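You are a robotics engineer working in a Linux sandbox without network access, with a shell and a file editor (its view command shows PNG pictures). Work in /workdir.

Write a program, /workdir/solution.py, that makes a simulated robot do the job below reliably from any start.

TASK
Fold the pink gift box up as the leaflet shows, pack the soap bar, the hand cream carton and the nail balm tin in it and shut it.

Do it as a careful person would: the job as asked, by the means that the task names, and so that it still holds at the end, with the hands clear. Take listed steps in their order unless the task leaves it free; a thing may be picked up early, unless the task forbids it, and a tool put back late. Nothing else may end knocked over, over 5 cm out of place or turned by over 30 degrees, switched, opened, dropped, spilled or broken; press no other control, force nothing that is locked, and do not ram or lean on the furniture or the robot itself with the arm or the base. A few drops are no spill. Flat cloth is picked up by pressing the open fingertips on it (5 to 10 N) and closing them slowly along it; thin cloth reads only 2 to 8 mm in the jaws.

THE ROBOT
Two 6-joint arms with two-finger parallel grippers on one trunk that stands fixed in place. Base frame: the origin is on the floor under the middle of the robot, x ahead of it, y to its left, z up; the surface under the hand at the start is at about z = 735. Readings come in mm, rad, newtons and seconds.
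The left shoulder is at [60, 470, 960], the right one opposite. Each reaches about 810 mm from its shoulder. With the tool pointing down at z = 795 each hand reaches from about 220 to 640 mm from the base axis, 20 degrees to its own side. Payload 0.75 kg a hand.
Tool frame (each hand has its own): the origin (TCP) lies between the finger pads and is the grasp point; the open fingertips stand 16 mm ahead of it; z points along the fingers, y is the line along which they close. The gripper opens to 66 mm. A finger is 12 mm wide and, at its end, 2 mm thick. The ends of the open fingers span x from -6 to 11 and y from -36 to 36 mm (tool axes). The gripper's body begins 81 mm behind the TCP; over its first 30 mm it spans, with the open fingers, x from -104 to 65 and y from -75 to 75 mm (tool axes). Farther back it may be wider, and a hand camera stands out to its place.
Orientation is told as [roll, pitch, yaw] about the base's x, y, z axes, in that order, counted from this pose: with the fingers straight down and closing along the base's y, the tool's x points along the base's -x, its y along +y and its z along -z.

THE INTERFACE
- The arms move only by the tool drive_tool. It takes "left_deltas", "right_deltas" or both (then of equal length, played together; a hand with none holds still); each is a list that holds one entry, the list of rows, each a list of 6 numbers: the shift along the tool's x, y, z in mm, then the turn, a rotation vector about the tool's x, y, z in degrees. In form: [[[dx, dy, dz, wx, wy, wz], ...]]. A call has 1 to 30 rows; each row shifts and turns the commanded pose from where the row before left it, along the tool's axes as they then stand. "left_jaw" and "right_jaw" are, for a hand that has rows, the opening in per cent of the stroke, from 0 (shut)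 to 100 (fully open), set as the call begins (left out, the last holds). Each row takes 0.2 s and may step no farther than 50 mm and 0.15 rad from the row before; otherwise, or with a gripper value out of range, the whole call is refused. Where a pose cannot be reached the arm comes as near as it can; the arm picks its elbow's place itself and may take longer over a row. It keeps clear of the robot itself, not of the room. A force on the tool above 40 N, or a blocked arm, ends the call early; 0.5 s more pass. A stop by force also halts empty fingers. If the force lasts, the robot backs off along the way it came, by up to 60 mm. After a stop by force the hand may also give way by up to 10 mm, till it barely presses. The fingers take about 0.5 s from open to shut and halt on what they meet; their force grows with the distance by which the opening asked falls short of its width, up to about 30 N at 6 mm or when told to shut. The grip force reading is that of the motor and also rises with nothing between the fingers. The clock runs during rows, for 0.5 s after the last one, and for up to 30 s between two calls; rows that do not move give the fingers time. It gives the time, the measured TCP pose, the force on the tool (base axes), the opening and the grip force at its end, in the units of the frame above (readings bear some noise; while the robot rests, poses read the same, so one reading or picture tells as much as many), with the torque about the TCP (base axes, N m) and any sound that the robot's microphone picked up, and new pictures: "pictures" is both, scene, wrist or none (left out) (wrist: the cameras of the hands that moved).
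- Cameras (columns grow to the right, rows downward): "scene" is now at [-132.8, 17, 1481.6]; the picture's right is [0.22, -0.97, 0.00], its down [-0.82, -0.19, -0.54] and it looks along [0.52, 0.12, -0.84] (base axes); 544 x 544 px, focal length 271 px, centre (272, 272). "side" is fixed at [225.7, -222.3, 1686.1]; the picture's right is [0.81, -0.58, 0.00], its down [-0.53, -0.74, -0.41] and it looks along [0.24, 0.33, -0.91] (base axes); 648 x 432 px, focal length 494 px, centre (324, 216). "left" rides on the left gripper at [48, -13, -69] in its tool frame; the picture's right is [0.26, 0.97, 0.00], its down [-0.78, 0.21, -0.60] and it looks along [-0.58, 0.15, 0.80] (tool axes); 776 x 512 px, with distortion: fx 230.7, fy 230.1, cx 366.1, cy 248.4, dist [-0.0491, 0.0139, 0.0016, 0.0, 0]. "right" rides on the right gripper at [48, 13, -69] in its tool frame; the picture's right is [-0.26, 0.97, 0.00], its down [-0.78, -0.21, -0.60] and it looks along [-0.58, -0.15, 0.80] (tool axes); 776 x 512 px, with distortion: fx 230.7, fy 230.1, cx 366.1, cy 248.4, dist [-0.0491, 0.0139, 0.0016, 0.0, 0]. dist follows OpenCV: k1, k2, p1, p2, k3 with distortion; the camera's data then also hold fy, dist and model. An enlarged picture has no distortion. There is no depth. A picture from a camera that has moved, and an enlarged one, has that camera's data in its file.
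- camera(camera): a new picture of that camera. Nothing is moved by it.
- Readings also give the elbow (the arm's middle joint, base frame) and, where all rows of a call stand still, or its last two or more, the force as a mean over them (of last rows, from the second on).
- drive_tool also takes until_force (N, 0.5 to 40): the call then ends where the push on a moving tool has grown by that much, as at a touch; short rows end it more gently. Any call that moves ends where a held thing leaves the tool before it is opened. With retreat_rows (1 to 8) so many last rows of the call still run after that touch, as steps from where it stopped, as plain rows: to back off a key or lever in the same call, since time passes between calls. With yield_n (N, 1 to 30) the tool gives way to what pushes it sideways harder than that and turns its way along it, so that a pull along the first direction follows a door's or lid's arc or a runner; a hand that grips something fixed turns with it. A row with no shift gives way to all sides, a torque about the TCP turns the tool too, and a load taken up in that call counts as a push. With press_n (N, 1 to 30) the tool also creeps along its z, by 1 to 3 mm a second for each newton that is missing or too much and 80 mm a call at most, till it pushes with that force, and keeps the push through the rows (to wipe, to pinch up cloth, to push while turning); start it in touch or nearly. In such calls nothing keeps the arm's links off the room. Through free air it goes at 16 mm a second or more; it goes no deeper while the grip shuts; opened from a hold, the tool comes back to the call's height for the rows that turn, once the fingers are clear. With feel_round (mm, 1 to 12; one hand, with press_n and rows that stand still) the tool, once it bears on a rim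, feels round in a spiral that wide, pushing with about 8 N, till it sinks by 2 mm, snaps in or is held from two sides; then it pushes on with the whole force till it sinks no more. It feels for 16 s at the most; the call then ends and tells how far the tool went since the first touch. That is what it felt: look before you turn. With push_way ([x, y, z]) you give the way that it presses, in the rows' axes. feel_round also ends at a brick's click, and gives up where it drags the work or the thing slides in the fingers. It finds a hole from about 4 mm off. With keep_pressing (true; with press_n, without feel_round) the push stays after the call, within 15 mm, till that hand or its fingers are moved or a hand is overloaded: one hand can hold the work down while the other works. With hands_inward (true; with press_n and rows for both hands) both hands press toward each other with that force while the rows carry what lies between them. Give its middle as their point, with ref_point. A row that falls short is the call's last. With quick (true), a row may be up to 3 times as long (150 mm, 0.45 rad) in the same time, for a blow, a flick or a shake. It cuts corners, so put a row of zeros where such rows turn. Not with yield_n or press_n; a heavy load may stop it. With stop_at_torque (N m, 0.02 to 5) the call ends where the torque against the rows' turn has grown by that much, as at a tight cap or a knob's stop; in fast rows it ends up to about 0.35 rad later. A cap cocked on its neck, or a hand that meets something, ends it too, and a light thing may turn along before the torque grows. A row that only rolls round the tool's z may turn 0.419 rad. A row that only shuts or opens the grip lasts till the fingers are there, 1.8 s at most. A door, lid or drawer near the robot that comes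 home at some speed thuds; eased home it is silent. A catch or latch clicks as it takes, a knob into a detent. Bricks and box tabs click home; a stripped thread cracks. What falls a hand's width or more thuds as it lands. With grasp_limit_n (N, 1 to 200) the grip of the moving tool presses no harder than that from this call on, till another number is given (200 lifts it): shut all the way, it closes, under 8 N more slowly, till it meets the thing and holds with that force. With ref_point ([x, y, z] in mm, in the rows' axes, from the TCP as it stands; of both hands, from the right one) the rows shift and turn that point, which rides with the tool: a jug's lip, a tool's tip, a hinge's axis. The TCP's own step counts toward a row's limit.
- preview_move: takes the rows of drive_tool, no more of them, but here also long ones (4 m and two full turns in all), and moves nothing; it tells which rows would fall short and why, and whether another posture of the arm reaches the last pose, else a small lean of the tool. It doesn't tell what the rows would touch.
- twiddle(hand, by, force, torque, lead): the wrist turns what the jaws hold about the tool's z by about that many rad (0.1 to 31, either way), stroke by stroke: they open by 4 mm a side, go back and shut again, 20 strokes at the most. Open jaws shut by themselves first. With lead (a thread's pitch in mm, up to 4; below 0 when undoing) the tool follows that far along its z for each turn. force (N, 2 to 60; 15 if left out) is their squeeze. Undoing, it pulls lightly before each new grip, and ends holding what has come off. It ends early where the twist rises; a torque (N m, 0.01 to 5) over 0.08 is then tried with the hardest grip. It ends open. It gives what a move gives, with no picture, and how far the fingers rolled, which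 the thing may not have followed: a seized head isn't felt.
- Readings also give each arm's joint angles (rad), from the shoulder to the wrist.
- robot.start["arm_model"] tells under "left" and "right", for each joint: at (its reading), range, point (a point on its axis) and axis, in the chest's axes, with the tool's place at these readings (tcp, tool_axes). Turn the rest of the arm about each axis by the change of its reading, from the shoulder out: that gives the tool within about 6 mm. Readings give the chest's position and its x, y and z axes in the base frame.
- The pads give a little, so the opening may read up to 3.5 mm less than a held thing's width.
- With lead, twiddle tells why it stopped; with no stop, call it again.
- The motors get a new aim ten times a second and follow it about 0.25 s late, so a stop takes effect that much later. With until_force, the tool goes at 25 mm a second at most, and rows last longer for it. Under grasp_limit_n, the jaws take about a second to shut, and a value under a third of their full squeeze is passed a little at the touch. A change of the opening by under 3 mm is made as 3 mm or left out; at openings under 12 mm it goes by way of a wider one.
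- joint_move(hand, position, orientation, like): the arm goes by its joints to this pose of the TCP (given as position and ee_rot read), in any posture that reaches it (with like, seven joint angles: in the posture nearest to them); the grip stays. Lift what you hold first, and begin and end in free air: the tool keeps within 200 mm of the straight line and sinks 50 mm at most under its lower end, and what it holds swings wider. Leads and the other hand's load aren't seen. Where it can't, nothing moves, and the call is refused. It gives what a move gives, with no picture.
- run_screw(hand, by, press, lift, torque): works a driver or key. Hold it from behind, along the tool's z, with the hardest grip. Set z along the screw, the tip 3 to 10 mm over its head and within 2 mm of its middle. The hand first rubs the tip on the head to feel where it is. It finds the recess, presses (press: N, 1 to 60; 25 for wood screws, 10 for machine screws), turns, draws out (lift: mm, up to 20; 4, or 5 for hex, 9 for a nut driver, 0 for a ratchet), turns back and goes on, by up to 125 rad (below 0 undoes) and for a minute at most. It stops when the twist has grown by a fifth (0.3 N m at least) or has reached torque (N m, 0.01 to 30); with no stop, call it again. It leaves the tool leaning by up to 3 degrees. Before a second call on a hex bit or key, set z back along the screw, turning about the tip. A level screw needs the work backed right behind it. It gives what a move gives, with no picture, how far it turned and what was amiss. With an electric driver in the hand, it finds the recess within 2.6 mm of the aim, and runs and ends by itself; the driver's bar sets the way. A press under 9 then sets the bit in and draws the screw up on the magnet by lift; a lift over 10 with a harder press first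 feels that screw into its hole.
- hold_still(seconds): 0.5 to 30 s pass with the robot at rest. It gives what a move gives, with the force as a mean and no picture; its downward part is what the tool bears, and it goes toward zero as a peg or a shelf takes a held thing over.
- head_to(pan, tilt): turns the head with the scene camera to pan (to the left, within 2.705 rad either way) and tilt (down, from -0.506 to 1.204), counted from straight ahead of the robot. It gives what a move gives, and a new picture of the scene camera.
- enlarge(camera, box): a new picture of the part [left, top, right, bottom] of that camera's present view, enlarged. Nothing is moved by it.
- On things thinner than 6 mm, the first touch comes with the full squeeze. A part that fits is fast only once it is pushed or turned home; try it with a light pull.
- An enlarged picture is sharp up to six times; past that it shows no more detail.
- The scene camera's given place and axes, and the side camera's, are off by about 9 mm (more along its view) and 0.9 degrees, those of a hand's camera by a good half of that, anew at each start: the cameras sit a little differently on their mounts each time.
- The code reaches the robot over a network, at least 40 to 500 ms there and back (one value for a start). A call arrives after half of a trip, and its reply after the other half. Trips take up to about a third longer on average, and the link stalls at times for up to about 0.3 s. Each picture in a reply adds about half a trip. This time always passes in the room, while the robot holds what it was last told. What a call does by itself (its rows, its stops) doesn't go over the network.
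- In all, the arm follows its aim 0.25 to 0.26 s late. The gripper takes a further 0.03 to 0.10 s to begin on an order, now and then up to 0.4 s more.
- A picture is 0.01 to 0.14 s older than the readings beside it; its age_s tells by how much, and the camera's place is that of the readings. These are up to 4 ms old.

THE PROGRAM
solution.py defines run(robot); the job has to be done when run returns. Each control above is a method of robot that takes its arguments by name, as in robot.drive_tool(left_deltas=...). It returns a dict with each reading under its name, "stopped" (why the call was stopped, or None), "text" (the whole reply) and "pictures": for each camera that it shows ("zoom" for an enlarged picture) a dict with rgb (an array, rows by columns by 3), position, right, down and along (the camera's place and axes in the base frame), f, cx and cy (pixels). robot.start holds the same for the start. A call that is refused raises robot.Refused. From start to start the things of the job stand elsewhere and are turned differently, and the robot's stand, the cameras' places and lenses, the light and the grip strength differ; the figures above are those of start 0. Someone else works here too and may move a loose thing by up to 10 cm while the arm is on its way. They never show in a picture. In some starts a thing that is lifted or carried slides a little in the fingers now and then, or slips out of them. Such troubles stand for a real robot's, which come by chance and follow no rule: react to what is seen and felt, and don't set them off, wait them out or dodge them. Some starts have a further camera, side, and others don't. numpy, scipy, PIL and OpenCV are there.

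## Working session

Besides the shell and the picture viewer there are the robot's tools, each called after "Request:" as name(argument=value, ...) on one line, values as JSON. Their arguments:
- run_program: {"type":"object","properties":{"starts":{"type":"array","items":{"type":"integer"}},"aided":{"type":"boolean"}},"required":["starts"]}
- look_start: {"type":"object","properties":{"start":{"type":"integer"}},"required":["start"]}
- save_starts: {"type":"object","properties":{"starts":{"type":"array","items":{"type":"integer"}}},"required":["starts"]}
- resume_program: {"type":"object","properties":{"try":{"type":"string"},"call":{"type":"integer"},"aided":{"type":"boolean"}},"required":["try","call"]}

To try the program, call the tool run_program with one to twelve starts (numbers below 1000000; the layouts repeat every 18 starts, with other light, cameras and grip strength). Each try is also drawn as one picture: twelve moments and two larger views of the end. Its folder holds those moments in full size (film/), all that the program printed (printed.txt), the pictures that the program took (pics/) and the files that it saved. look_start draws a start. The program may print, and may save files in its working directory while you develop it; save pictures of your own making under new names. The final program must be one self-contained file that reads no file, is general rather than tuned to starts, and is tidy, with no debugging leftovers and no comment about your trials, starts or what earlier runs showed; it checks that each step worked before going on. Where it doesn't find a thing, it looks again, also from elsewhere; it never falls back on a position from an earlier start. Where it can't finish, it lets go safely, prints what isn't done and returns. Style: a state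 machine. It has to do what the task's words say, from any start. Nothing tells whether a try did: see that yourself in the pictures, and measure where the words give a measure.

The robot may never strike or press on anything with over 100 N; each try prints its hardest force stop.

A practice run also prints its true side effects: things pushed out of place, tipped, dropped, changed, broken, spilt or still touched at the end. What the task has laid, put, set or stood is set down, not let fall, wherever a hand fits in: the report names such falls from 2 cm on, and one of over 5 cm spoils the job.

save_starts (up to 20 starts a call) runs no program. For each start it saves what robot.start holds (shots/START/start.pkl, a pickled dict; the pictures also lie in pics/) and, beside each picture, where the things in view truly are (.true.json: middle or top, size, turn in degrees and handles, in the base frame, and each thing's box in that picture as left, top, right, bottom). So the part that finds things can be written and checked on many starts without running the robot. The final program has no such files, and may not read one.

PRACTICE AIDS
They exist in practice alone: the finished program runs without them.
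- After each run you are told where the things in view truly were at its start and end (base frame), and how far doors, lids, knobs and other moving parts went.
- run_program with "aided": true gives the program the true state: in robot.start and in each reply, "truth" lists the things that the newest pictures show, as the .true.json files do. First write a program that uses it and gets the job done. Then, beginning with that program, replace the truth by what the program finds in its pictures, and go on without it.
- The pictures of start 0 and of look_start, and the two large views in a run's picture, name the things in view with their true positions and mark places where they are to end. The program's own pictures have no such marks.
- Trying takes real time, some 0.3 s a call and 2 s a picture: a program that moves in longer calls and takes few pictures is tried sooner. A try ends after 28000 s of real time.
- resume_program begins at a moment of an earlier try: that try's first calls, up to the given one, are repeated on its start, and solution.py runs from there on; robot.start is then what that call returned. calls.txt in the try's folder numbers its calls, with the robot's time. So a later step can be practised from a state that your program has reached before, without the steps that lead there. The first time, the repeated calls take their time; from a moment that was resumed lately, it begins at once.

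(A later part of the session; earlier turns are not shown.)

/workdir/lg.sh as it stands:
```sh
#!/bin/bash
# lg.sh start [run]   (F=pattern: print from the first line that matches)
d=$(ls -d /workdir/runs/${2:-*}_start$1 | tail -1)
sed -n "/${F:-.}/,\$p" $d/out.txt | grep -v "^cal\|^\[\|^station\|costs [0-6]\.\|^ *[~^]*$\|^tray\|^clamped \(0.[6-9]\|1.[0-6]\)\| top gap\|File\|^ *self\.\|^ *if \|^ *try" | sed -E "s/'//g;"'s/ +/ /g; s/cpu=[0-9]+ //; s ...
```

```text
truly, parts that move: pink gift box back wall turns from 90 (shut) to 0 (open) degrees: -0 at the start, -5.8 to 83 on the way, 33.6 at the end; pink gift box left side turns from 90 (shut) to 0 (open) degrees: -0 at the start, -0 to 148.8 on the way, 89.7 at the end; pink gift box left back ear turns from 90 (shut) to 0 (open) degrees: 0 at the start, -27.4 to 148 on the way, 86.1 at the end; pink gift box right side turns from 90 (shut) to 0 (open) degrees: -0 at the start, -0 to 148.9 on the way, 89.1 at the end; pink gift box right back ear turns from 90 (shut) to 0 (open) degrees: 0 at the start, -27.6 to 147.6 on the way, 85.8 at the end; pink gift box lid turns from 90 (shut) to 0 (open) degrees: -0 at the start, -0.3 to 5.5 on the way, -0 at the end; pink gift box front wall turns from 90 (shut) to 0 (open) degrees: -0 at the start, -0 to 90.5 on the way, 89.5 at the end; pink gift box wall top turns from 90 (shut) to 0 (open) degrees: -0 at the start, -0 to 101.6 on the way, 87.4 at the end

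start 21: the program ran to its end; ended at 988 s after 406 calls; force stops 1, the hardest at 51 N; side effects: none; picture: runs/050_start21/film.png
truly, at the start (base frame, mm): pink gift box middle [337.0, 20.0, 736.0], turned -51.0 degrees; soap bar middle [641.0, -215.0, 749.0], turned 122.0 degrees; pink gift box inside top [338.0, 20.0, 737.0], turned -51.0 degrees; hand cream carton middle [562.0, -156.0, 749.0], turned -156.0 degrees; nail balm tin middle [561.0, -255.0, 748.0], turned 116.0 degrees; pink gift box back wall middle [404.0, 73.0, 736.0], turned to -0.0 degrees (shut 90.0, open 0.0); pink gift box left back ear middle [334.0, 160.0, 736.0], turned to 0.0 degrees (shut 90.0, open 0.0); pink gift box left side middle [267.0, 107.0, 736.0], turned to -0.0 degrees (shut 90.0, open 0.0); pink gift box lid middle [468.0, 124.0, 736.0], turned to -0.0 degrees (shut 90.0, open 0.0); pink gift box left lid wing middle [407.0, 206.0, 736.0], turned to 0.0 degrees (shut 90.0, open 0.0); pink gift box front wall middle [270.0, -34.0, 736.0], turned to -0.0 degrees (shut 90.0, open 0.0); pink gift box left front ear middle [200.0, 53.0, 736.0], turned to -0.0 degrees (shut 90.0, open 0.0); pink gift box right back ear middle [473.0, -14.0, 736.0], turned to 0.0 degrees (shut 90.0, open 0.0); pink gift box wall top middle [248.0, -52.0, 736.0], turned to -0.0 degrees (shut 90.0, open 0.0); pink gift box right side middle [407.0, -68.0, 736.0], turned to -0.0 degrees (shut 90.0, open 0.0); pink gift box inner wall middle [226.0, -69.0, 736.0], turned to -0.0 degrees (shut 90.0, open 0.0)
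truly, at the end (base frame, mm): pink gift box middle [405.0, 47.0, 736.0], turned -33.0 degrees; soap bar middle [641.0, -215.0, 749.0], turned 122.0 degrees; pink gift box inside top [405.0, 48.0, 737.0], turned -33.0 degrees; hand cream carton middle [562.0, -156.0, 749.0], turned -156.0 degrees; nail balm tin middle [561.0, -255.0, 748.0], turned 116.0 degrees; pink gift box left lid wing middle [414.0, 246.0, 736.0], turned to 0.4 degrees (shut 90.0, open 0.0); pink gift box lid flap middle [540.0, 252.0, 736.0], turned to 0.1 degrees (shut 90.0, open 0.0); pink gift box left back ear middle [388.0, 128.0, 762.0], turned to 87.7 degrees (shut 90.0, open 0.0); pink gift box lid middle [497.0, 187.0, 736.0], turned to 0.0 degrees (shut 90.0, open 0.0); gift box leaflet middle [677.0, 320.0, 868.0], turned -53.0 degrees; pink gift box left side middle [332.0, 94.0, 762.0], turned to 88.7 degrees (shut 90.0, open 0.0); gift goods tray middle [585.0, -202.0, 739.0], turned 116.0 degrees; pink gift box back wall middle [452.0, 118.0, 736.0], turned to -0.0 degrees (shut 90.0, open 0.0); pink gift box wall top middle [349.0, -38.0, 767.0], turned to 84.4 degrees (shut 90.0, open 0.0); pink gift box inner wall middle [357.0, -25.0, 790.0], turned to 7.0 degrees (shut 90.0, open 0.0)
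truly, parts that move: pink gift box back wall turns from 90 (shut) to 0 (open) degrees: -0 at the start, -5.9 to 5.1 on the way, -0 at the end; pink gift box left back ear turns from 90 (shut) to 0 (open) degrees: 0 at the start, -24.7 to 147.7 on the way, 87.7 at the end; pink gift box left side turns from 90 (shut) to 0 (open) degrees: -0 at the start, -0 to 147.8 on the way, 88.7 at the end; pink gift box lid turns from 90 (shut) to 0 (open) degrees: -0 at the start, -0.2 to 5.2 on the way, 0 at the end; pink gift box left lid wing turns from 90 (shut) to 0 (open) degrees: 0 at the start, 0 to 0.4 on the way, 0.4 at the end; pink gift box front wall turns from 90 (shut) to 0 (open) degrees: -0 at the start, -2.7 to 79 on the way, 33.3 at the end; pink gift box left front ear turns from 90 (shut) to 0 (open) degrees: -0 at the start, -24.7 to 153.6 on the way, 92.4 at the end; pink gift box right back ear turns from 90 (shut) to 0 (open) degrees: 0 at the start, -10.1 to 148.8 on the way, 87.9 at the end

start 22: the program ran to its end; ended at 2119 s after 802 calls; force stops 1, the hardest at 40 N; side effects: none; picture: runs/050_start22/film.png
truly, at the start (base frame, mm): pink gift box middle [326.0, 68.0, 736.0], turned -54.0 degrees; soap bar middle [514.0, -47.0, 750.0], turned -150.0 degrees; pink gift box inside top [327.0, 68.0, 737.0], turned -54.0 degrees; hand cream carton middle [452.0, -125.0, 750.0], turned -68.0 degrees; nail balm tin middle [551.0, -129.0, 749.0], turned -156.0 degrees; pink gift box back wall middle [396.0, 117.0, 736.0], turned to -0.0 degrees (shut 90.0, open 0.0); pink gift box left back ear middle [330.0, 208.0, 736.0], turned to 0.0 degrees (shut 90.0, open 0.0); pink gift box lid middle [462.0, 165.0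, 736.0], turned to 0.0 degrees (shut 90.0, open 0.0); pink gift box left lid wing middle [406.0, 250.0, 736.0], turned to 0.0 degrees (shut 90.0, open 0.0); pink gift box left side middle [261.0, 159.0, 736.0], turned to 0.0 degrees (shut 90.0, open 0.0); pink gift box right front ear middle [321.0, -74.0, 736.0], turned to 0.1 degrees (shut 90.0, open 0.0); pink gift box lid flap middle [526.0, 211.0, 736.0], turned to -0.0 degrees (shut 90.0, open 0.0); pink gift box right back ear middle [460.0, 26.0, 736.0], turned to 0.0 degrees (shut 90.0, open 0.0); pink gift box right lid wing middle [524.0, 85.0, 736.0], turned to 0.0 degrees (shut 90.0, open 0.0); pink gift box right side middle [391.0, -24.0, 736.0], turned to -0.1 degrees (shut 90.0, open 0.0); gift goods tray middle [500.0, -103.0, 741.0], turned -156.0 degrees
truly, at the end (base frame, mm): pink gift box middle [319.0, 48.0, 736.0], turned -38.0 degrees; soap bar middle [293.0, 76.0, 747.0], turned -39.0 degrees; pink gift box inside top [320.0, 49.0, 737.0], turned -38.0 degrees; hand cream carton middle [333.0, 45.0, 747.0], turned 53.0 degrees; nail balm tin middle [364.0, 20.0, 746.0], turned -39.0 degrees; pink gift box left lid wing middle [263.0, 108.0, 817.0], turned to 94.7 degrees (shut 90.0, open 0.0); pink gift box left back ear middle [309.0, 129.0, 762.0], turned to 89.2 degrees (shut 90.0, open 0.0); gift box leaflet middle [669.0, 375.0, 868.0], turned -61.0 degrees; pink gift box lid middle [336.0, 70.0, 828.0], turned to 52.5 degrees (shut 90.0, open 0.0); pink gift box back wall middle [358.0, 98.0, 762.0], turned to 81.4 degrees (shut 90.0, open 0.0); pink gift box left side middle [251.0, 101.0, 762.0], turned to 90.1 degrees (shut 90.0, open 0.0); pink gift box lid flap middle [302.0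, 27.0, 883.0], turned to 5.5 degrees (shut 90.0, open 0.0); pink gift box right back ear middle [400.0, 57.0, 762.0], turned to 89.2 degrees (shut 90.0, open 0.0); gift goods tray middle [509.0, -119.0, 739.0], turned -150.0 degrees
truly, parts that move: pink gift box back wall turns from 90 (shut) to 0 (open) degrees: -0 at the start, -2.8 to 90.5 on the way, 81.4 at the end; pink gift box left back ear turns from 90 (shut) to 0 (open) degrees: 0 at the start, -24.5 to 147.4 on the way, 89.2 at the end; pink gift box lid turns from 90 (shut) to 0 (open) degrees: 0 at the start, -0.2 to 88.4 on the way, 52.5 at the end; pink gift box left lid wing turns from 90 (shut) to 0 (open) degrees: 0 at the start, 0 to 159.5 on the way, 94.7 at the end; pink gift box left side turns from 90 (shut) to 0 (open) degrees: 0 at the start, 0 to 147.7 on the way, 90.1 at the end; pink gift box right front ear turns from 90 (shut) to 0 (open) degrees: 0.1 at the start, -5.4 to 148.9 on the way, 89.6 at the end; pink gift box lid flap turns from 90 (shut) to 0 (open) degrees: -0 at the start, -0 to 82.6 on the way, 5.5 at the end; pink gift box right back ear turns from 90 (shut) to 0 (open) degrees: 0 at the start, -5.6 to 148 on the way, 89.2 at the end

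start 24: the program ran to its end; ended at 1553 s after 586 calls; force stops 0; side effects: none; picture: runs/050_start24/film.png
truly, at the start (base frame, mm): pink gift box middle [333.0, 71.0, 736.0], turned -55.0 degrees; soap bar middle [610.0, -45.0, 749.0], turned -149.0 degrees; pink gift box inside top [334.0, 72.0, 737.0], turned -55.0 degrees; hand cream carton middle [549.0, -123.0, 749.0], turned -67.0 degrees; nail balm tin middle [648.0, -127.0, 748.0], turned -155.0 degrees; pink gift box right front ear middle [327.0, -70.0, 736.0], turned to -0.0 degrees (shut 90.0, open 0.0); pink gift box right side middle [398.0, -21.0, 736.0], turned to -0.0 degrees (shut 90.0, open 0.0); pink gift box right back ear middle [467.0, 28.0, 736.0], turned to 0.0 degrees (shut 90.0, open 0.0); pink gift box wall top middle [240.0, 5.0, 736.0], turned to -0.0 degrees (shut 90.0, open 0.0); pink gift box front wall middle [263.0, 22.0, 736.0], turned to -0.0 degrees (shut 90.0, open 0.0); pink gift box left side middle [269.0, 163.0, 736.0], turned to -0.0 degrees (shut 90.0, open 0.0); pink gift box inner wall middle [217.0, -11.0, 736.0], turned to -0.0 degrees (shut 90.0, open 0.0); gift goods tray middle [596.0, -101.0, 739.0], turned -155.0 degrees; pink gift box left front ear middle [199.0, 113.0, 736.0], turned to -0.0 degrees (shut 90.0, open 0.0); pink gift box back wall middle [404.0, 120.0, 736.0], turned to -0.0 degrees (shut 90.0, open 0.0); pink gift box left back ear middle [339.0, 211.0, 736.0], turned to 0.0 degrees (shut 90.0, open 0.0)
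truly, at the end (base frame, mm): pink gift box middle [262.0, 226.0, 770.0], turned -58.0 degrees; soap bar middle [610.0, -45.0, 749.0], turned -149.0 degrees; pink gift box inside top [263.0, 227.0, 770.0], turned -58.0 degrees; hand cream carton middle [549.0, -123.0, 749.0], turned -67.0 degrees; nail balm tin middle [648.0, -127.0, 748.0], turned -155.0 degrees; pink gift box left lid wing middle [355.0, 380.0, 755.0], turned to 94.7 degrees (shut 90.0, open 0.0); pink gift box left side middle [228.0, 306.0, 791.0], turned to 90.0 degrees (shut 90.0, open 0.0); pink gift box wall top middle [246.0, 216.0, 845.0], turned to 88.0 degrees (shut 90.0, open 0.0); pink gift box left back ear middle [284.0, 309.0, 758.0], turned to 86.6 degrees (shut 90.0, open 0.0); pink gift box left front ear middle [204.0, 256.0, 823.0], turned to 89.6 degrees (shut 90.0, open 0.0); pink gift box inner wall middle [236.0, 210.0, 822.0], turned to 91.2 degrees (shut 90.0, open 0.0); pink gift box front wall middle [232.0, 207.0, 825.0], turned to 89.5 degrees (shut 90.0, open 0.0); pink gift box lid middle [395.0, 309.0, 736.0], turned to -0.0 degrees (shut 90.0, open 0.0); pink gift box lid flap middle [461.0, 351.0, 736.0], turned to 0.2 degrees (shut 90.0, open 0.0); pink gift box back wall middle [325.0, 266.0, 736.0], turned to 34.4 degrees (shut 90.0, open 0.0); pink gift box right front ear middle [265.0, 160.0, 824.0], turned to 89.6 degrees (shut 90.0, open 0.0)
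truly, parts that move: pink gift box right front ear turns from 90 (shut) to 0 (open) degrees: -0 at the start, -11.4 to 147.5 on the way, 89.6 at the end; pink gift box right side turns from 90 (shut) to 0 (open) degrees: -0 at the start, -0 to 145.6 on the way, 89.1 at the end; pink gift box right back ear turns from 90 (shut) to 0 (open) degrees: 0 at the start, -11.6 to 147.6 on the way, 85.9 at the end; pink gift box wall top turns from 90 (shut) to 0 (open) degrees: -0 at the start, -0.2 to 99.3 on the way, 88 at the end; pink gift box front wall turns from 90 (shut) to 0 (open) degrees: -0 at the start, -1.6 to 89.9 on the way, 89.5 at the end; pink gift box left side turns from 90 (shut) to 0 (open) degrees: -0 at the start, -0 to 149.2 on the way, 90 at the end; pink gift box inner wall turns from 90 (shut) to 0 (open) degrees: -0 at the start, -0 to 97.9 on the way, 91.2 at the end; pink gift box left front ear turns from 90 (shut) to 0 (open) degrees: -0 at the start, -27.7 to 148.3 on the way, 89.6 at the end

start 25: the program ran to its end; ended at 1718 s after 742 calls; force stops 2, the hardest at 43 N; side effects: none; picture: runs/050_start25/film.png
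truly, at the start (base frame, mm): pink gift box middle [329.0, 217.0, 736.0], turned -31.0 degrees; soap bar middle [606.0, 38.0, 749.0], turned 174.0 degrees; pink gift box inside top [330.0, 218.0, 737.0], turned -31.0 degrees; hand cream carton middle [510.0, 13.0, 749.0], turned -104.0 degrees; nail balm tin middle [587.0, -50.0, 748.0], turned 168.0 degrees; pink gift box back wall middle [373.0, 291.0, 736.0], turned to -0.0 degrees (shut 90.0, open 0.0); pink gift box right side middle [426.0, 160.0, 736.0], turned to -0.0 degrees (shut 90.0, open 0.0); pink gift box front wall middle [285.0, 144.0, 736.0], turned to -0.0 degrees (shut 90.0, open 0.0); pink gift box right back ear middle [469.0, 234.0, 736.0], turned to 0.0 degrees (shut 90.0, open 0.0); pink gift box right front ear middle [381.0, 86.0, 736.0], turned to -0.0 degrees (shut 90.0, open 0.0); pink gift box wall top middle [271.0, 119.0, 736.0], turned to -0.0 degrees (shut 90.0, open 0.0); pink gift box left side middle [233.0, 275.0, 736.0], turned to -0.0 degrees (shut 90.0, open 0.0); pink gift box lid middle [415.0, 362.0, 736.0], turned to -0.0 degrees (shut 90.0, open 0.0); pink gift box inner wall middle [257.0, 95.0, 736.0], turned to -0.0 degrees (shut 90.0, open 0.0); pink gift box left back ear middle [276.0, 347.0, 736.0], turned to 0.0 degrees (shut 90.0, open 0.0); pink gift box left front ear middle [189.0, 200.0, 736.0], turned to -0.0 degrees (shut 90.0, open 0.0)
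truly, at the end (base frame, mm): pink gift box middle [335.0, 135.0, 736.0], turned -44.0 degrees; soap bar middle [305.0, 165.0, 747.0], turned -44.0 degrees; pink gift box inside top [336.0, 136.0, 737.0], turned -44.0 degrees; hand cream carton middle [343.0, 127.0, 747.0], turned 43.0 degrees; nail balm tin middle [372.0, 102.0, 746.0], turned -123.0 degrees; pink gift box left back ear middle [333.0, 217.0, 762.0], turned to 89.6 degrees (shut 90.0, open 0.0); pink gift box left lid wing middle [278.0, 193.0, 766.0], turned to 94.5 degrees (shut 90.0, open 0.0); pink gift box left side middle [273.0, 195.0, 762.0], turned to 89.4 degrees (shut 90.0, open 0.0); pink gift box back wall middle [376.0, 178.0, 762.0], turned to 90.0 degrees (shut 90.0, open 0.0); pink gift box lid middle [337.0, 138.0, 785.0], turned to 93.2 degrees (shut 90.0, open 0.0); pink gift box left front ear middle [254.0, 134.0, 762.0], turned to 89.6 degrees (shut 90.0, open 0.0); pink gift box right back ear middle [417.0, 135.0, 762.0], turned to 89.6 degrees (shut 90.0, open 0.0); pink gift box wall top middle [295.0, 94.0, 788.0], turned to 89.3 degrees (shut 90.0, open 0.0); gift box leaflet middle [680.0, 427.0, 868.0], turned -53.0 degrees; pink gift box inner wall middle [297.0, 96.0, 762.0], turned to 89.9 degrees (shut 90.0, open 0.0); pink gift box front wall middle [293.0, 92.0, 762.0], turned to 89.5 degrees (shut 90.0, open 0.0)
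truly, parts that move: pink gift box back wall turns from 90 (shut) to 0 (open) degrees: -0 at the start, -1.4 to 90.5 on the way, 90 at the end; pink gift box right side turns from 90 (shut) to 0 (open) degrees: -0 at the start, -0 to 144.6 on the way, 89.4 at the end; pink gift box front wall turns from 90 (shut) to 0 (open) degrees: -0 at the start, -3.5 to 90.5 on the way, 89.5 at the end; pink gift box right back ear turns from 90 (shut) to 0 (open) degrees: 0 at the start, -7.7 to 148.2 on the way, 89.6 at the end; pink gift box right front ear turns from 90 (shut) to 0 (open) degrees: -0 at the start, -7.5 to 146.4 on the way, 89.6 at the end; pink gift box wall top turns from 90 (shut) to 0 (open) degrees: -0 at the start, -0.2 to 100.9 on the way, 89.3 at the end; pink gift box left side turns from 90 (shut) to 0 (open) degrees: -0 at the start, -0 to 147.2 on the way, 89.4 at the end; pink gift box lid turns from 90 (shut) to 0 (open) degrees: -0 at the start, -0.7 to 93.2 on the way, 93.2 at the end

start 26: the program ran to its end; ended at 1940 s after 862 calls; force stops 0; side effects: none; picture: runs/050_start26/film.png
truly, at the start (base frame, mm): pink gift box middle [326.0, 227.0, 736.0], turned -55.0 degrees; soap bar middle [534.0, 81.0, 750.0], turned -170.0 degrees; pink gift box inside top [327.0, 228.0, 737.0], turned -55.0 degrees; hand cream carton middle [449.0, 29.0, 750.0], turned -88.0 degrees; nail balm tin middle [540.0, -9.0, 749.0], turned -176.0 degrees; pink gift box lid middle [464.0, 323.0, 736.0], turned to 0.0 degrees (shut 90.0, open 0.0); pink gift box lid flap middle [528.0, 367.0, 736.0], turned to -0.0 degrees (shut 90.0, open 0.0); pink gift box left lid wing middle [409.0, 408.0, 736.0], turned to 0.0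 degrees (shut 90.0, open 0.0); pink gift box back wall middle [397.0, 276.0, 736.0], turned to 0.0 degrees (shut 90.0, open 0.0); gift box leaflet middle [583.0, 523.0, 868.0], turned -39.0 degrees; pink gift box right lid wing middle [525.0, 241.0, 736.0], turned to -0.0 degrees (shut 90.0, open 0.0); pink gift box left back ear middle [333.0, 368.0, 736.0], turned to 0.0 degrees (shut 90.0, open 0.0); pink gift box right back ear middle [460.0, 184.0, 736.0], turned to 0.0 degrees (shut 90.0, open 0.0); pink gift box left side middle [263.0, 320.0, 736.0], turned to 0.0 degrees (shut 90.0, open 0.0); pink gift box right side middle [390.0, 135.0, 736.0], turned to -0.1 degrees (shut 90.0, open 0.0); pink gift box right front ear middle [319.0, 86.0, 736.0], turned to 0.0 degrees (shut 90.0, open 0.0)
truly, at the end (base frame, mm): pink gift box middle [304.0, 191.0, 736.0], turned -35.0 degrees; soap bar middle [270.0, 216.0, 747.0], turned -35.0 degrees; pink gift box inside top [305.0, 192.0, 737.0], turned -35.0 degrees; hand cream carton middle [315.0, 186.0, 747.0], turned -125.0 degrees; nail balm tin middle [349.0, 163.0, 746.0], turned -2.0 degrees; pink gift box left back ear middle [289.0, 271.0, 762.0], turned to 89.5 degrees (shut 90.0, open 0.0); pink gift box back wall middle [338.0, 240.0, 762.0], turned to 88.5 degrees (shut 90.0, open 0.0); pink gift box left lid wing middle [239.0, 239.0, 766.0], turned to 94.5 degrees (shut 90.0, open 0.0); pink gift box lid middle [307.0, 195.0, 785.0], turned to 94.6 degrees (shut 90.0, open 0.0); pink gift box left side middle [233.0, 240.0, 762.0], turned to 89.5 degrees (shut 90.0, open 0.0); pink gift box right back ear middle [385.0, 204.0, 762.0], turned to 89.6 degrees (shut 90.0, open 0.0); gift box leaflet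 middle [583.0, 523.0, 868.0], turned -39.0 degrees; pink gift box wall top middle [271.0, 143.0, 788.0], turned to 88.8 degrees (shut 90.0, open 0.0); pink gift box left front ear middle [224.0, 176.0, 762.0], turned to 89.6 degrees (shut 90.0, open 0.0); pink gift box right lid wing middle [372.0, 147.0, 766.0], turned to 95.7 degrees (shut 90.0, open 0.0); pink gift box lid flap middle [274.0, 148.0, 760.0], turned to 85.4 degrees (shut 90.0, open 0.0)
truly, parts that move: pink gift box lid turns from 90 (shut) to 0 (open) degrees: 0 at the start, -0.5 to 94.6 on the way, 94.6 at the end; pink gift box lid flap turns from 90 (shut) to 0 (open) degrees: -0 at the start, -0 to 99.5 on the way, 85.4 at the end; pink gift box left lid wing turns from 90 (shut) to 0 (open) degrees: 0 at the start, 0 to 158.6 on the way, 94.5 at the end; pink gift box back wall turns from 90 (shut) to 0 (open) degrees: 0 at the start, -1.3 to 90.5 on the way, 88.5 at the end; pink gift box right lid wing turns from 90 (shut) to 0 (open) degrees: -0 at the start, -0 to 160.4 on the way, 95.7 at the end; pink gift box left back ear turns from 90 (shut) to 0 (open) degrees: 0 at the start, -26.1 to 147.7 on the way, 89.5 at the end; pink gift box right back ear turns from 90 (shut) to 0 (open) degrees: 0 at the start, -9.2 to 147.5 on the way, 89.6 at the end; pink gift box left side turns from 90 (shut) to 0 (open) degrees: 0 at the start, 0 to 148.3 on the way, 89.5 at the end

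start 27: the program ran to its end; ended at 1585 s after 702 calls; force stops 0; side effects: none; picture: runs/050_start27/film.png
truly, at the start (base frame, mm): pink gift box middle [354.0, 65.0, 736.0], turned -58.0 degrees; soap bar middle [428.0, -264.0, 749.0], turned -79.0 degrees; pink gift box inside top [355.0, 66.0, 737.0], turned -58.0 degrees; hand cream carton middle [480.0, -347.0, 749.0], turned 3.0 degrees; nail balm tin middle [518.0, -256.0, 748.0], turned -85.0 degrees; pink gift box front wall middle [281.0, 19.0, 736.0], turned to -0.0 degrees (shut 90.0, open 0.0); pink gift box back wall middle [427.0, 110.0, 736.0], turned to -0.0 degrees (shut 90.0, open 0.0); pink gift box wall top middle [257.0, 4.0, 736.0], turned to -0.0 degrees (shut 90.0, open 0.0); pink gift box right side middle [414.0, -30.0, 736.0], turned to -0.0 degrees (shut 90.0, open 0.0); pink gift box left side middle [295.0, 160.0, 736.0], turned to -0.0 degrees (shut 90.0, open 0.0); pink gift box right front ear middle [340.0, -76.0, 736.0], turned to -0.0 degrees (shut 90.0, open 0.0); pink gift box inner wall middle [234.0, -10.0, 736.0], turned to -0.0 degrees (shut 90.0, open 0.0); pink gift box left front ear middle [221.0, 114.0, 736.0], turned to -0.0 degrees (shut 90.0, open 0.0); pink gift box right back ear middle [485.0, 15.0, 736.0], turned to 0.0 degrees (shut 90.0, open 0.0); pink gift box left back ear middle [367.0, 205.0, 736.0], turned to 0.0 degrees (shut 90.0, open 0.0); pink gift box lid middle [496.0, 154.0, 736.0], turned to -0.0 degrees (shut 90.0, open 0.0)
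truly, at the end (base frame, mm): pink gift box middle [336.0, 12.0, 736.0], turned -60.0 degrees; soap bar middle [316.0, 49.0, 747.0], turned -60.0 degrees; pink gift box inside top [338.0, 13.0, 737.0], turned -60.0 degrees; hand cream carton middle [342.0, 4.0, 747.0], turned 30.0 degrees; nail balm tin middle [522.0, -249.0, 748.0], turned -80.0 degrees; gift goods tray middle [476.0, -296.0, 739.0], turned -85.0 degrees; pink gift box left lid wing middle [414.0, 153.0, 817.0], turned to 89.6 degrees (shut 90.0, open 0.0); pink gift box lid flap middle [504.0, 110.0, 855.0], turned to 49.8 degrees (shut 90.0, open 0.0); pink gift box left back ear middle [358.0, 92.0, 762.0], turned to 86.4 degrees (shut 90.0, open 0.0); pink gift box left side middle [293.0, 86.0, 762.0], turned to 89.7 degrees (shut 90.0, open 0.0); pink gift box lid middle [463.0, 86.0, 800.0], turned to -0.3 degrees (shut 90.0, open 0.0); pink gift box right front ear middle [316.0, -66.0, 762.0], turned to 89.6 degrees (shut 90.0, open 0.0); pink gift box right side middle [380.0, -62.0, 762.0], turned to 89.5 degrees (shut 90.0, open 0.0)
truly, parts that move: pink gift box front wall turns from 90 (shut) to 0 (open) degrees: -0 at the start, -0.1 to 90.2 on the way, 89.5 at the end; pink gift box back wall turns from 90 (shut) to 0 (open) degrees: -0 at the start, -5 to 86.2 on the way, 36.3 at the end; pink gift box wall top turns from 90 (shut) to 0 (open) degrees: -0 at the start, -0.3 to 99.9 on the way, 87.6 at the end; pink gift box right side turns from 90 (shut) to 0 (open) degrees: -0 at the start, -0 to 149.1 on the way, 89.5 at the end; pink gift box left side turns from 90 (shut) to 0 (open) degrees: -0 at the start, -0 to 146.8 on the way, 89.7 at the end; pink gift box right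 front ear turns from 90 (shut) to 0 (open) degrees: -0 at the start, -27.7 to 147 on the way, 89.6 at the end; pink gift box inner wall turns from 90 (shut) to 0 (open) degrees: -0 at the start, -0 to 98.4 on the way, 91.6 at the end; pink gift box left front ear turns from 90 (shut) to 0 (open) degrees: -0 at the start, -21.7 to 147.6 on the way, 89.6 at the end

start 30: the program ran to its end; ended at 1257 s after 479 calls; force stops 0; side effects: none; picture: runs/050_start30/film.png
truly, at the start (base frame, mm): pink gift box middle [261.0, 170.0, 736.0], turned -49.0 degrees; soap bar middle [578.0, 22.0, 749.0], turned -160.0 degrees; pink gift box inside top [262.0, 171.0, 737.0], turned -49.0 degrees; hand cream carton middle [503.0, -43.0, 749.0], turned -78.0 degrees; nail balm tin middle [599.0, -66.0, 748.0], turned -166.0 degrees; pink gift box back wall middle [326.0, 227.0, 736.0], turned to -0.0 degrees (shut 90.0, open 0.0); pink gift box right back ear middle [399.0, 142.0, 736.0], turned to 0.0 degrees (shut 90.0, open 0.0); pink gift box lid middle [387.0, 281.0, 736.0], turned to -0.0 degrees (shut 90.0, open 0.0); pink gift box right lid wing middle [457.0, 206.0, 736.0], turned to 0.0 degrees (shut 90.0, open 0.0); pink gift box right front ear middle [270.0, 29.0, 736.0], turned to -0.0 degrees (shut 90.0, open 0.0); pink gift box right side middle [335.0, 86.0, 736.0], turned to -0.0 degrees (shut 90.0, open 0.0); pink gift box lid flap middle [446.0, 332.0, 736.0], turned to -0.0 degrees (shut 90.0, open 0.0); pink gift box left back ear middle [252.0, 310.0, 736.0], turned to 0.0 degrees (shut 90.0, open 0.0); pink gift box left lid wing middle [323.0, 359.0, 736.0], turned to 0.0 degrees (shut 90.0, open 0.0); pink gift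 box left side middle [187.0, 254.0, 736.0], turned to -0.0 degrees (shut 90.0, open 0.0); pink gift box front wall middle [197.0, 114.0, 736.0], turned to -0.0 degrees (shut 90.0, open 0.0)
truly, at the end (base frame, mm): pink gift box middle [346.0, 140.0, 736.0], turned -60.0 degrees; soap bar middle [579.0, 17.0, 749.0], turned -160.0 degrees; pink gift box inside top [347.0, 141.0, 737.0], turned -60.0 degrees; hand cream carton middle [504.0, -47.0, 749.0], turned -78.0 degrees; nail balm tin middle [601.0, -70.0, 748.0], turned -166.0 degrees; pink gift box left lid wing middle [444.0, 314.0, 736.0], turned to 0.2 degrees (shut 90.0, open 0.0); pink gift box left back ear middle [364.0, 225.0, 767.0], turned to 87.8 degrees (shut 90.0, open 0.0); pink gift box left side middle [300.0, 220.0, 761.0], turned to 77.4 degrees (shut 90.0, open 0.0); gift box leaflet middle [613.0, 417.0, 868.0], turned -52.0 degrees; pink gift box left front ear middle [265.0, 167.0, 768.0], turned to 90.0 degrees (shut 90.0, open 0.0); pink gift box lid middle [492.0, 224.0, 736.0], turned to -0.0 degrees (shut 90.0, open 0.0); pink gift box back wall middle [420.0, 183.0, 736.0], turned to 0.0 degrees (shut 90.0, open 0.0); pink gift box lid flap middle [559.0, 263.0, 736.0], turned to 0.2 degrees (shut 90.0, open 0.0); pink gift box right back ear middle [430.0, 111.0, 769.0], turned to 87.5 degrees (shut 90.0, open 0.0); pink gift box inner wall middle [261.0, 92.0, 773.0], turned to 11.0 degrees (shut 90.0, open 0.0); pink gift box front wall middle [272.0, 98.0, 741.0], turned to 10.1 degrees (shut 90.0, open 0.0)
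truly, parts that move: pink gift box back wall turns from 90 (shut) to 0 (open) degrees: -0 at the start, -3.8 to 3.3 on the way, 0 at the end; pink gift box right back ear turns from 90 (shut) to 0 (open) degrees: 0 at the start, -8.3 to 147.6 on the way, 87.5 at the end; pink gift box lid turns from 90 (shut) to 0 (open) degrees: -0 at the start, -0.1 to 3.5 on the way, -0 at the end; pink gift box right lid wing turns from 90 (shut) to 0 (open) degrees: 0 at the start, 0 to 1 on the way, 1 at the end; pink gift box right front ear turns from 90 (shut) to 0 (open) degrees: -0 at the start, -8.1 to 149.8 on the way, 90.6 at the end; pink gift box right side turns from 90 (shut) to 0 (open) degrees: -0 at the start, -0 to 144.4 on the way, 72.1 at the end; pink gift box lid flap turns from 90 (shut) to 0 (open) degrees: -0 at the start, -0 to 0.2 on the way, 0.2 at the end; pink gift box left back ear turns from 90 (shut) to 0 (open) degrees: 0 at the start, -24.7 to 148.4 on the way, 87.8 at the end
```

```bash
cd /workdir; for s in 18 19 20 21 22 24 25 26 27 30; do echo "== $s"; grep -h "TROUBLE\|GIVING\|Error\|^END\|HALT" runs/050_start$s/out.txt | cut -c1-110 | sed 's/TROUBLE/T/' | uniq -f2 -c | sed 's/^ *//' | head -7; done
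```

```text
== 18
4 T 712 the nail balm tin is nowhere to be seen
1 GIVING UP in pack_gifts
== 19
1 HALT 330 stopped in row 3 (right hand): the held thing left the tool; the commanded pose is now the measured o
1 T 699 the soap bar is no longer where it was
4 T 818 no hand can shut the lid
1 GIVING UP in shut_lid
== 20
1     if s.tally.count(s.what)>(12 if 'move the box'==s.what else 4 if isinstance(plans[0].move,Fold) else 2): r
1 RuntimeError: too many tries
== 21
1 HALT 324 stopped in row 5 (right hand): the held thing left the tool; the commanded pose is now the measured o
1 T 359 the box is no longer where it was
1 HALT 398 stopped in row 1 (right hand): the force on the tool passed its limit at 51 N (the readings are from 
1 T 398 the right hand was stopped: stopped in row 1 (right hand): the force on the tool passed its limit 
1     if s.tally.count(s.what)>(12 if 'move the box'==s.what else 4 if isinstance(plans[0].move,Fold) else 2): r
1 RuntimeError: too many tries
== 22
1 HALT 82 stopped in row 4 (left hand): the force on the tool passed its limit at 40 N (the readings are from af
1 T 82 the left hand was stopped: stopped in row 4 (left hand): the force on the tool passed its limit at 
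1 HALT 190 stopped in row 5 (left hand): the held thing left the tool; the commanded pose is now the measured on
1 HALT 422 stopped in row 1 (right hand): the held thing left the tool; the commanded pose is now the measured o
5 T 779 no hand can shut the lid
1 GIVING UP in shut_lid
== 24
1     if s.tally.count(s.what)>(12 if 'move the box'==s.what else 4 if isinstance(plans[0].move,Fold) else 2): r
1 RuntimeError: too many tries
== 25
1 HALT 157 stopped in row 1 (left hand): the force on the tool passed its limit at 43 N (the readings are from a
1 T 157 the left hand was stopped: stopped in row 1 (left hand): the force on the tool passed its limit at
1 HALT 183 stopped in row 1 (left hand): the force on the tool passed its limit at 43 N (the readings are from a
1 T 183 the left hand was stopped: stopped in row 1 (left hand): the force on the tool passed its limit at
1 HALT 355 stopped in row 1 (right hand): the held thing left the tool; the commanded pose is now the measured o
1 T 617 the soap bar is no longer where it was
1 END 742 1717.8 161.7
== 26
1 T 810 the box is no longer where it was
1 END 862 1940.3 189.6
== 27
1 HALT 337 stopped in row 5 (right hand): the held thing left the tool; the commanded pose is now the measured o
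1 HALT 367 stopped in row 1 (right hand): the held thing left the tool; the commanded pose is now the measured o
1 T 615 the hand cream carton is no longer where it was
3 T 690 no hand reaches the nail balm tin
1 GIVING UP in pack_gifts
== 30
1 HALT 345 stopped in row 5 (right hand): the held thing left the tool; the commanded pose is now the measured o
1 T 459 the box is no longer where it was
1     if s.tally.count(s.what)>(12 if 'move the box'==s.what else 4 if isinstance(plans[0].move,Fold) else 2): r
1 RuntimeError: too many tries
```

```bash
cd /workdir && for s in 20 24; do echo "== $s"; F="fold the left wing" W=130 ./lg.sh $s 050 | grep -v "^ *scene\|search\|Runtime\|costs" | tail -19; done
```

```text
== 20
 374 fold left wing left 1.6 {0 0 -1} [-101 185 2] [0 0]
strokes(11.6) 55.6/55.1 51.3/48.6 45.8/31.3  -> [5.1 1 1] 0.81 lw=49 | err [0.5 2 -0.2] lbe=-3
 406 move box left 0.2 [-86 33 65] [0 -0.5]
 -> [0.6 1.3 0.2] 0.83 |lbe=-6
 416 fold left wing left 0.8 {0 -12 1} [-81 190 3] [0 0.2]
 bent 35.2 14.9 gap 10.8 F [-7.7 -2.1 22.1] | [-1.8 10.1 35] 35 bac=35 lw=160 
 -> [0.6 -1.3 -0.5] 0.86 lw=95 |lbe=-6
 445 move box left 0.3 [-86 33 65] [0 -0.4]
 -> [1.5 -0.8 0.2] 0.79 lbe=76 rbe=74 |lbe=-10
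 455 fold right wing left 2.6 {0 0 -1} [101 185 2] [-0 0]
strokes(13.7) 57.7/52.9 53.0/42.5 47.6/40.3 47.6/38.9  -> [-30.4 -4.9 -3.3] 0.72 rw=7 |lbe=-8
 494 fold right wing left 1.2 {0 0 -1} [101 185 2] [-0 0]
strokes(12.4) 55.5/50.4 50.3/42.1  -> [-21.7 -1.2 -3.1] 0.76 rw=13 |
 519 fold right wing left 1.0 {0 0 -1} [101 185 2] [-0 0]
strokes(14.6) 56.5/52.9 50.0/41.8  -> [-26.4 -1.5 -3.3] 0.74 |lbe=3
 544 fold right wing left 0.9 {0 0 -1} [101 185 2] [-0 0]
strokes(15.1) 56.3/50.4 49.0/40.3  -> [-21.6 -3.2 -2.7] 0.74 rbe=84 rw=28 |
Traceback most recent call last:
 statetrouble=stateNone
== 24
 397 fold left wing left 1.3 {0 0 -1} [-101 185 2] [0 0]
strokes(13.6) 57.6/57.8 53.0/51.5 47.6/32.7  -> [4.7 1.4 0.1] 0.81 lw=52 |
 429 move box left 0.2 [-86 34 65] [0 -0.5]
 -> [-0.1 -0.5 0] 0.88 | err [-0.3 1.1 0] rbe=5
 439 fold left wing left 0.4 {0 0 -1} [-81 185 2] [0 0]
 bent 32.1 13.7 gap 10.8 F [-7 -2.2 25.6] | [-2.4 10.1 36] 36 bac=36 lw=159 
 -> [0.2 -0 -0.4] 0.92 lw=95 | err [0.1 1.1 0.1] lbe=-4 rbe=6
 469 move box left 0.2 [-86 33 65] [0 -0.4]
 -> [0.1 0.2 0] 0.91 | err [-0.2 1 -0.2] lbe=-4 rbe=7
 480 fold right wing left 2.2 {0 -12 -1} [101 180 3] [-0 -0.2]
strokes(13.9) 57.9/56.0 53.3/42.0 47.8/41.2 47.8/40.9 47.8/38.4  -> [-58.6 10.4 -10.4] 0.82 lbe=78 rw=8 | err [1 1 0.2] lbe=-9 rbe
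 524 fold right wing left 1.4 {0 -12 -1} [101 180 3] [-0 -0.2]
strokes(12.8) 55.7/52.6 50.3/41.2  -> [-24.2 -0.4 -2.7] 0.82 rw=26 | err [0.6 1 0] lbe=-11
 548 fold right wing left 1.3 {0 -12 -1} [101 180 3] [-0 -0.2]
strokes(17.3) 54.7/46.0  -> [-14.1 -0.4 -0.7] 0.84 rw=38 | err [0.7 1 0.1] lbe=-11
 567 fold right wing left 1.3 {0 -12 -1} [101 180 3] [-0 -0.2]
strokes(12.3) 44.1/28.9  -> [-2.8 -2 0.1] 0.82 rw=50 |lbe=-12
Traceback most recent call last:
 statetrouble=stateNone
```

```bash
cd /workdir && for s in 18 19 21 22 25 26 27 30; do echo "== $s"; W=200 ./lg.sh $s 050 | grep -B1 "^strokes" | grep -v "^--\|hover" | paste - - | sed -E 's/\|.*//; s/\.[0-9]([ \/])/\1/g; s/fold //; s/strokes//; s/[lr][fb]e=-?[0-9]+ //g; s/\t/ /' | cut -c1-110; done
```

```text
== 18
 50 right right 3 {30 12 -1} [110 -25 3] [-0 0.2] (9.6) 61/60 56/57 51/36  -> [-0 -3 1.9] 0.98 rig=48 
 121 left left 0 {0 0 1} [-110 0 2] [0 0] (6.8) 58/58 54/52 49/34  -> [2 -0 -1.5] 0.88 lef=49 
 384 left wing left 0 {0 0 -1} [-101 185 2] [0 0] (13.5) 57/54 52/51 47/45 47/32  -> [3 0 1] 0.78 lw=49 
 451 right wing left 6 {0 -24 -1} [101 181 4] [-0 -0.4] (11.8) 55/55 51/48 45/32  -> [-10 0 -0] 0.84 rw=48 
 513 flap left 0 {0 0 1} [0 243 2] [0 -0] (12.9) 57/58 52/57 47/31  -> [-0 1 -0.1] 0.81 fla=48 
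== 19
 50 left left 0 {0 0 1} [-110 0 2] [0 0] (7.5) 59/59 54/53 49/34  -> [4 -3 -1.9] 0.83 lef=47 
 108 right right 4 {30 24 -1} [110 -26 4] [-0 0.4] (8.4) 59/59 55/54 50/35  -> [-2 -1 1.5] 0.95 rig=45 
 405 left wing left 0 {0 -12 1} [-101 190 3] [0 0.2] (15.0) 59/57 54/54 48/49 48/40  -> [5 3 -1.4] 0.82 lw=35 
 444 left wing left 1 {0 -12 1} [-101 190 3] [0 0.2] (14.8) 48/33  -> [1 0 -0.1] 0.79 lw=50 
 506 right wing left 2 {0 -12 -1} [101 180 3] [-0 -0.2] (15.4) 59/53 54/44 49/41  -> [-37 3 -5.4] 0.85 rw=12 
 537 right wing left 1 {0 -12 -1} [101 180 3] [-0 -0.2] (12.5) 54/52 49/43 46/35  -> [-31 2 -5.5] 0.82 rw=43 
 601 flap left 1 {0 0 1} [0 243 2] [0 -0] (15.6) 59/58 55/57 49/48 49/35  -> [5 -5 2.1] 0.85 fla=46 
== 21
 50 right right 0 {0 12 -1} [110 5 3] [-0 0.2] (9.4) 60/61 56/58 51/52 49/33  -> [2 -4 1.2] 0.97 rig=48 
 126 left left 0 {0 0 1} [-110 0 2] [0 0] (8.4) 59/58 55/54 50/35  -> [3 -1 -1.7] 0.74 lef=48 
== 22
 50 left left 0 {30 0 1} [-110 30 2] [0 0] (7.9) 59/57 55/54 50/48 47/44 HALT 82 stopped in row 4 left hand: f
 87 left left 0 {30 0 1} [-105 30 2] [0 0] (12.9) 54/39  -> [3 0 -0.8] 0.90 lef=45 
(8.9) 60/59 56/48 48/46 48/45 48/39 HALT 190 stopped in row 5 left hand: held thing left tool  460 right wing 
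(13.6) 57/54 53/43 47/40 47/39  -> [-9 4 1.2] 0.80 rw=40 
(13.5) 57/53 52/51 47/45 47/32  -> [8 4 0.9] 0.82 lw=48 
(15.7) 60/59 55/57 49/47 49/35  -> [0 -3 1.6] 0.92 fla=46 
== 25
 50 right left 2 {0 24 1} [110 4 4] [-0 0.4] (8.2) 59/58 55/55 50/49 48/46 48/33  -> [-10 -1 2.9] 0.97 rig=46 
 134 left left 1 {0 12 1} [-110 -5 3] [0 -0.2] (5.7) 57/58 53/53 48/34 HALT 157 stopped in row 1 left hand: fo
 405 right wing left 4 {0 0 1} [101 185 2] [-0 0] (12.1) 56/54 51/48 46/30  -> [-0 1 1.5] 0.82 rw=45 
 478 left wing left 1 {0 12 1} [-101 180 3] [0 -0.2] (14.9) 58/57 54/56 48/49 48/32  -> [3 1 0.1] 0.87 lw=51 
 547 flap left 0 {0 0 1} [0 243 2] [0 -0] (12.7) 57/57 52/50 46/32  -> [0 3 0.1] 0.90 fla=46 
== 26
 50 right left 4 {30 -24 -1} [110 -34 4] [-0 -0.4] (6.8) 58/57 54/54 49/48 46/40 46/32  -> [-30 -0 -2.8] 0.95 
 100 right left 4 {30 -24 -1} [110 -34 4] [-0 -0.4] (9.6) 61/59 56/55 51/49 49/47 49/46  -> [-11 0 -1.4] 0.94 
 143 right left 3 {30 -24 -1} [105 -34 4] [-0 -0.4] (12.6) 53/41  -> [-3 -0 0.1] 0.89 rig=46 
 205 left left 1 {0 12 1} [-110 -5 3] [0 -0.2] (7.0) 58/58 54/53 49/34  -> [1 -1 -2.1] 0.80 lef=48 
 485 right wing left 3 {0 0 1} [101 185 2] [-0 0] (16.0) 60/57 55/56 49/40  -> [-1 -1 3.6] 0.72 rw=41 
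 528 left wing left 0 {0 0 -1} [-101 185 2] [0 0] (14.0) 58/57 53/54 47/50 47/43 47/31  -> [4 5 1] 0.80 lw=45 
 602 right wing left 1 {0 0 -1} [101 185 2] [-0 0] (13.0) 50/35  -> [-11 -3 -1] 0.85 rw=45 
 652 flap left 1 {0 12 1} [-5 243 3] [-0 -0] (14.9) 59/59 54/52 49/33  -> [1 -4 0.9] 0.85 fla=46 rw=98 
== 27
 50 left left 0 {0 0 1} [-110 0 2] [0 0] (7.6) 59/59 55/54 49/34  -> [1 -2 -1.7] 0.94 lef=48 
 111 right right 2 {30 12 1} [110 -25 3] [-0 0.2] (8.6) 60/59 55/53 50/34  -> [-0 -1 0.6] 0.97 rig=47 
 408 left wing left 1 {0 0 -1} [-101 185 2] [0 0] (12.7) 56/57 52/50 46/32  -> [7 0 0.5] 0.88 lw=52 
 499 right wing left 3 {0 -24 -1} [101 181 4] [-0 -0.4] (11.7) 55/54 51/45 45/31  -> [-14 -0 -0.3] 0.89 rw=46 
 567 flap left 0 {0 0 1} [0 243 2] [0 -0] (15.1) 59/60 54/58 49/34  -> [0 1 -0] 0.86 fla=46 
== 30
 50 right left 3 {0 -24 -1} [110 -4 4] [-0 -0.4] (8.4) 59/59 55/52 50/35  -> [-5 1 1.8] 0.93 rig=46 
 125 left left 0 {0 0 1} [-110 0 2] [0 0] (8.2) 59/59 55/54 50/35  -> [-0 1 -0.4] 0.70 lef=48 
```

```bash
cd /workdir && sed -n 1,14p src/b_arm.py; sed -n '/def aims/,$p' src/b_arm.py
```

```text
# ---------------------------------------------------------------- arms

TIP = vec(3.5, 0, 16)
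WRIST = vec(0, 0, -100)
FULL_GAP = 66.0
JOINTS = [0, 1, 3, 4, 5, 6]
STIFFNESS = vec(250, 250, 230, 50, 120, 30) * 1000.0
FRICTION_LAG = vec(2.9, 13, 7, 2.5, 3.5, 2.3) / 1000.0
SHOULDER_FRICTION = 10.0
ERROR_SPREAD = np.r_[[0.03] * 6, [8.0] * 3, [0.006] * 3, [0.004] * 4, [0.6] * 3, [0.005] * 3]


    def aims(self, path, pushes):
        """Poses to command, which lead the path by the friction lag and press with the given forces."""
        aims = []
        for q, push in zip(path, pushes):
            moving = np.abs(q - self.q_goal) > 0.0008
            self.heading = np.where(moving, np.sign(q - self.q_goal), self.heading)
            self.q_goal = np.where(moving, q, self.q_goal)
            pose, J = self.jacobian(q)
            lag = FRICTION_LAG * vec(1, 0.034 * np.linalg.norm((pose(WRIST) - self.pivots[1])[:2]) / 13, 1, 1, 1, 1)
            if push[2] < -9 and self.heading[1] * J[2, 1] > 0:
                push = push - SHOULDER_FRICTION * UP
            torque = J[:3].T @ push + J[3:].T @ cross(pose.R @ TIP, push)
            aims.append(self.frames(q + self.heading * lag + torque / STIFFNESS)[0].nudged(self.droop))
        self.q_goal, self.push = np.array(path[-1]), np.array(pushes[-1], float)
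        return aims

    def learn_droop(self, gain):
        """After a free move: takes up a share of what the tool still misses."""
        miss = self.frames(self.q)[0].twist_to(self.frames(self.q_goal)[0])
        if np.linalg.norm(miss[:3]) < 20:
            self.droop += gain * miss * vec(1, 1, 1, 0.5, 0.5, 0.5)
```

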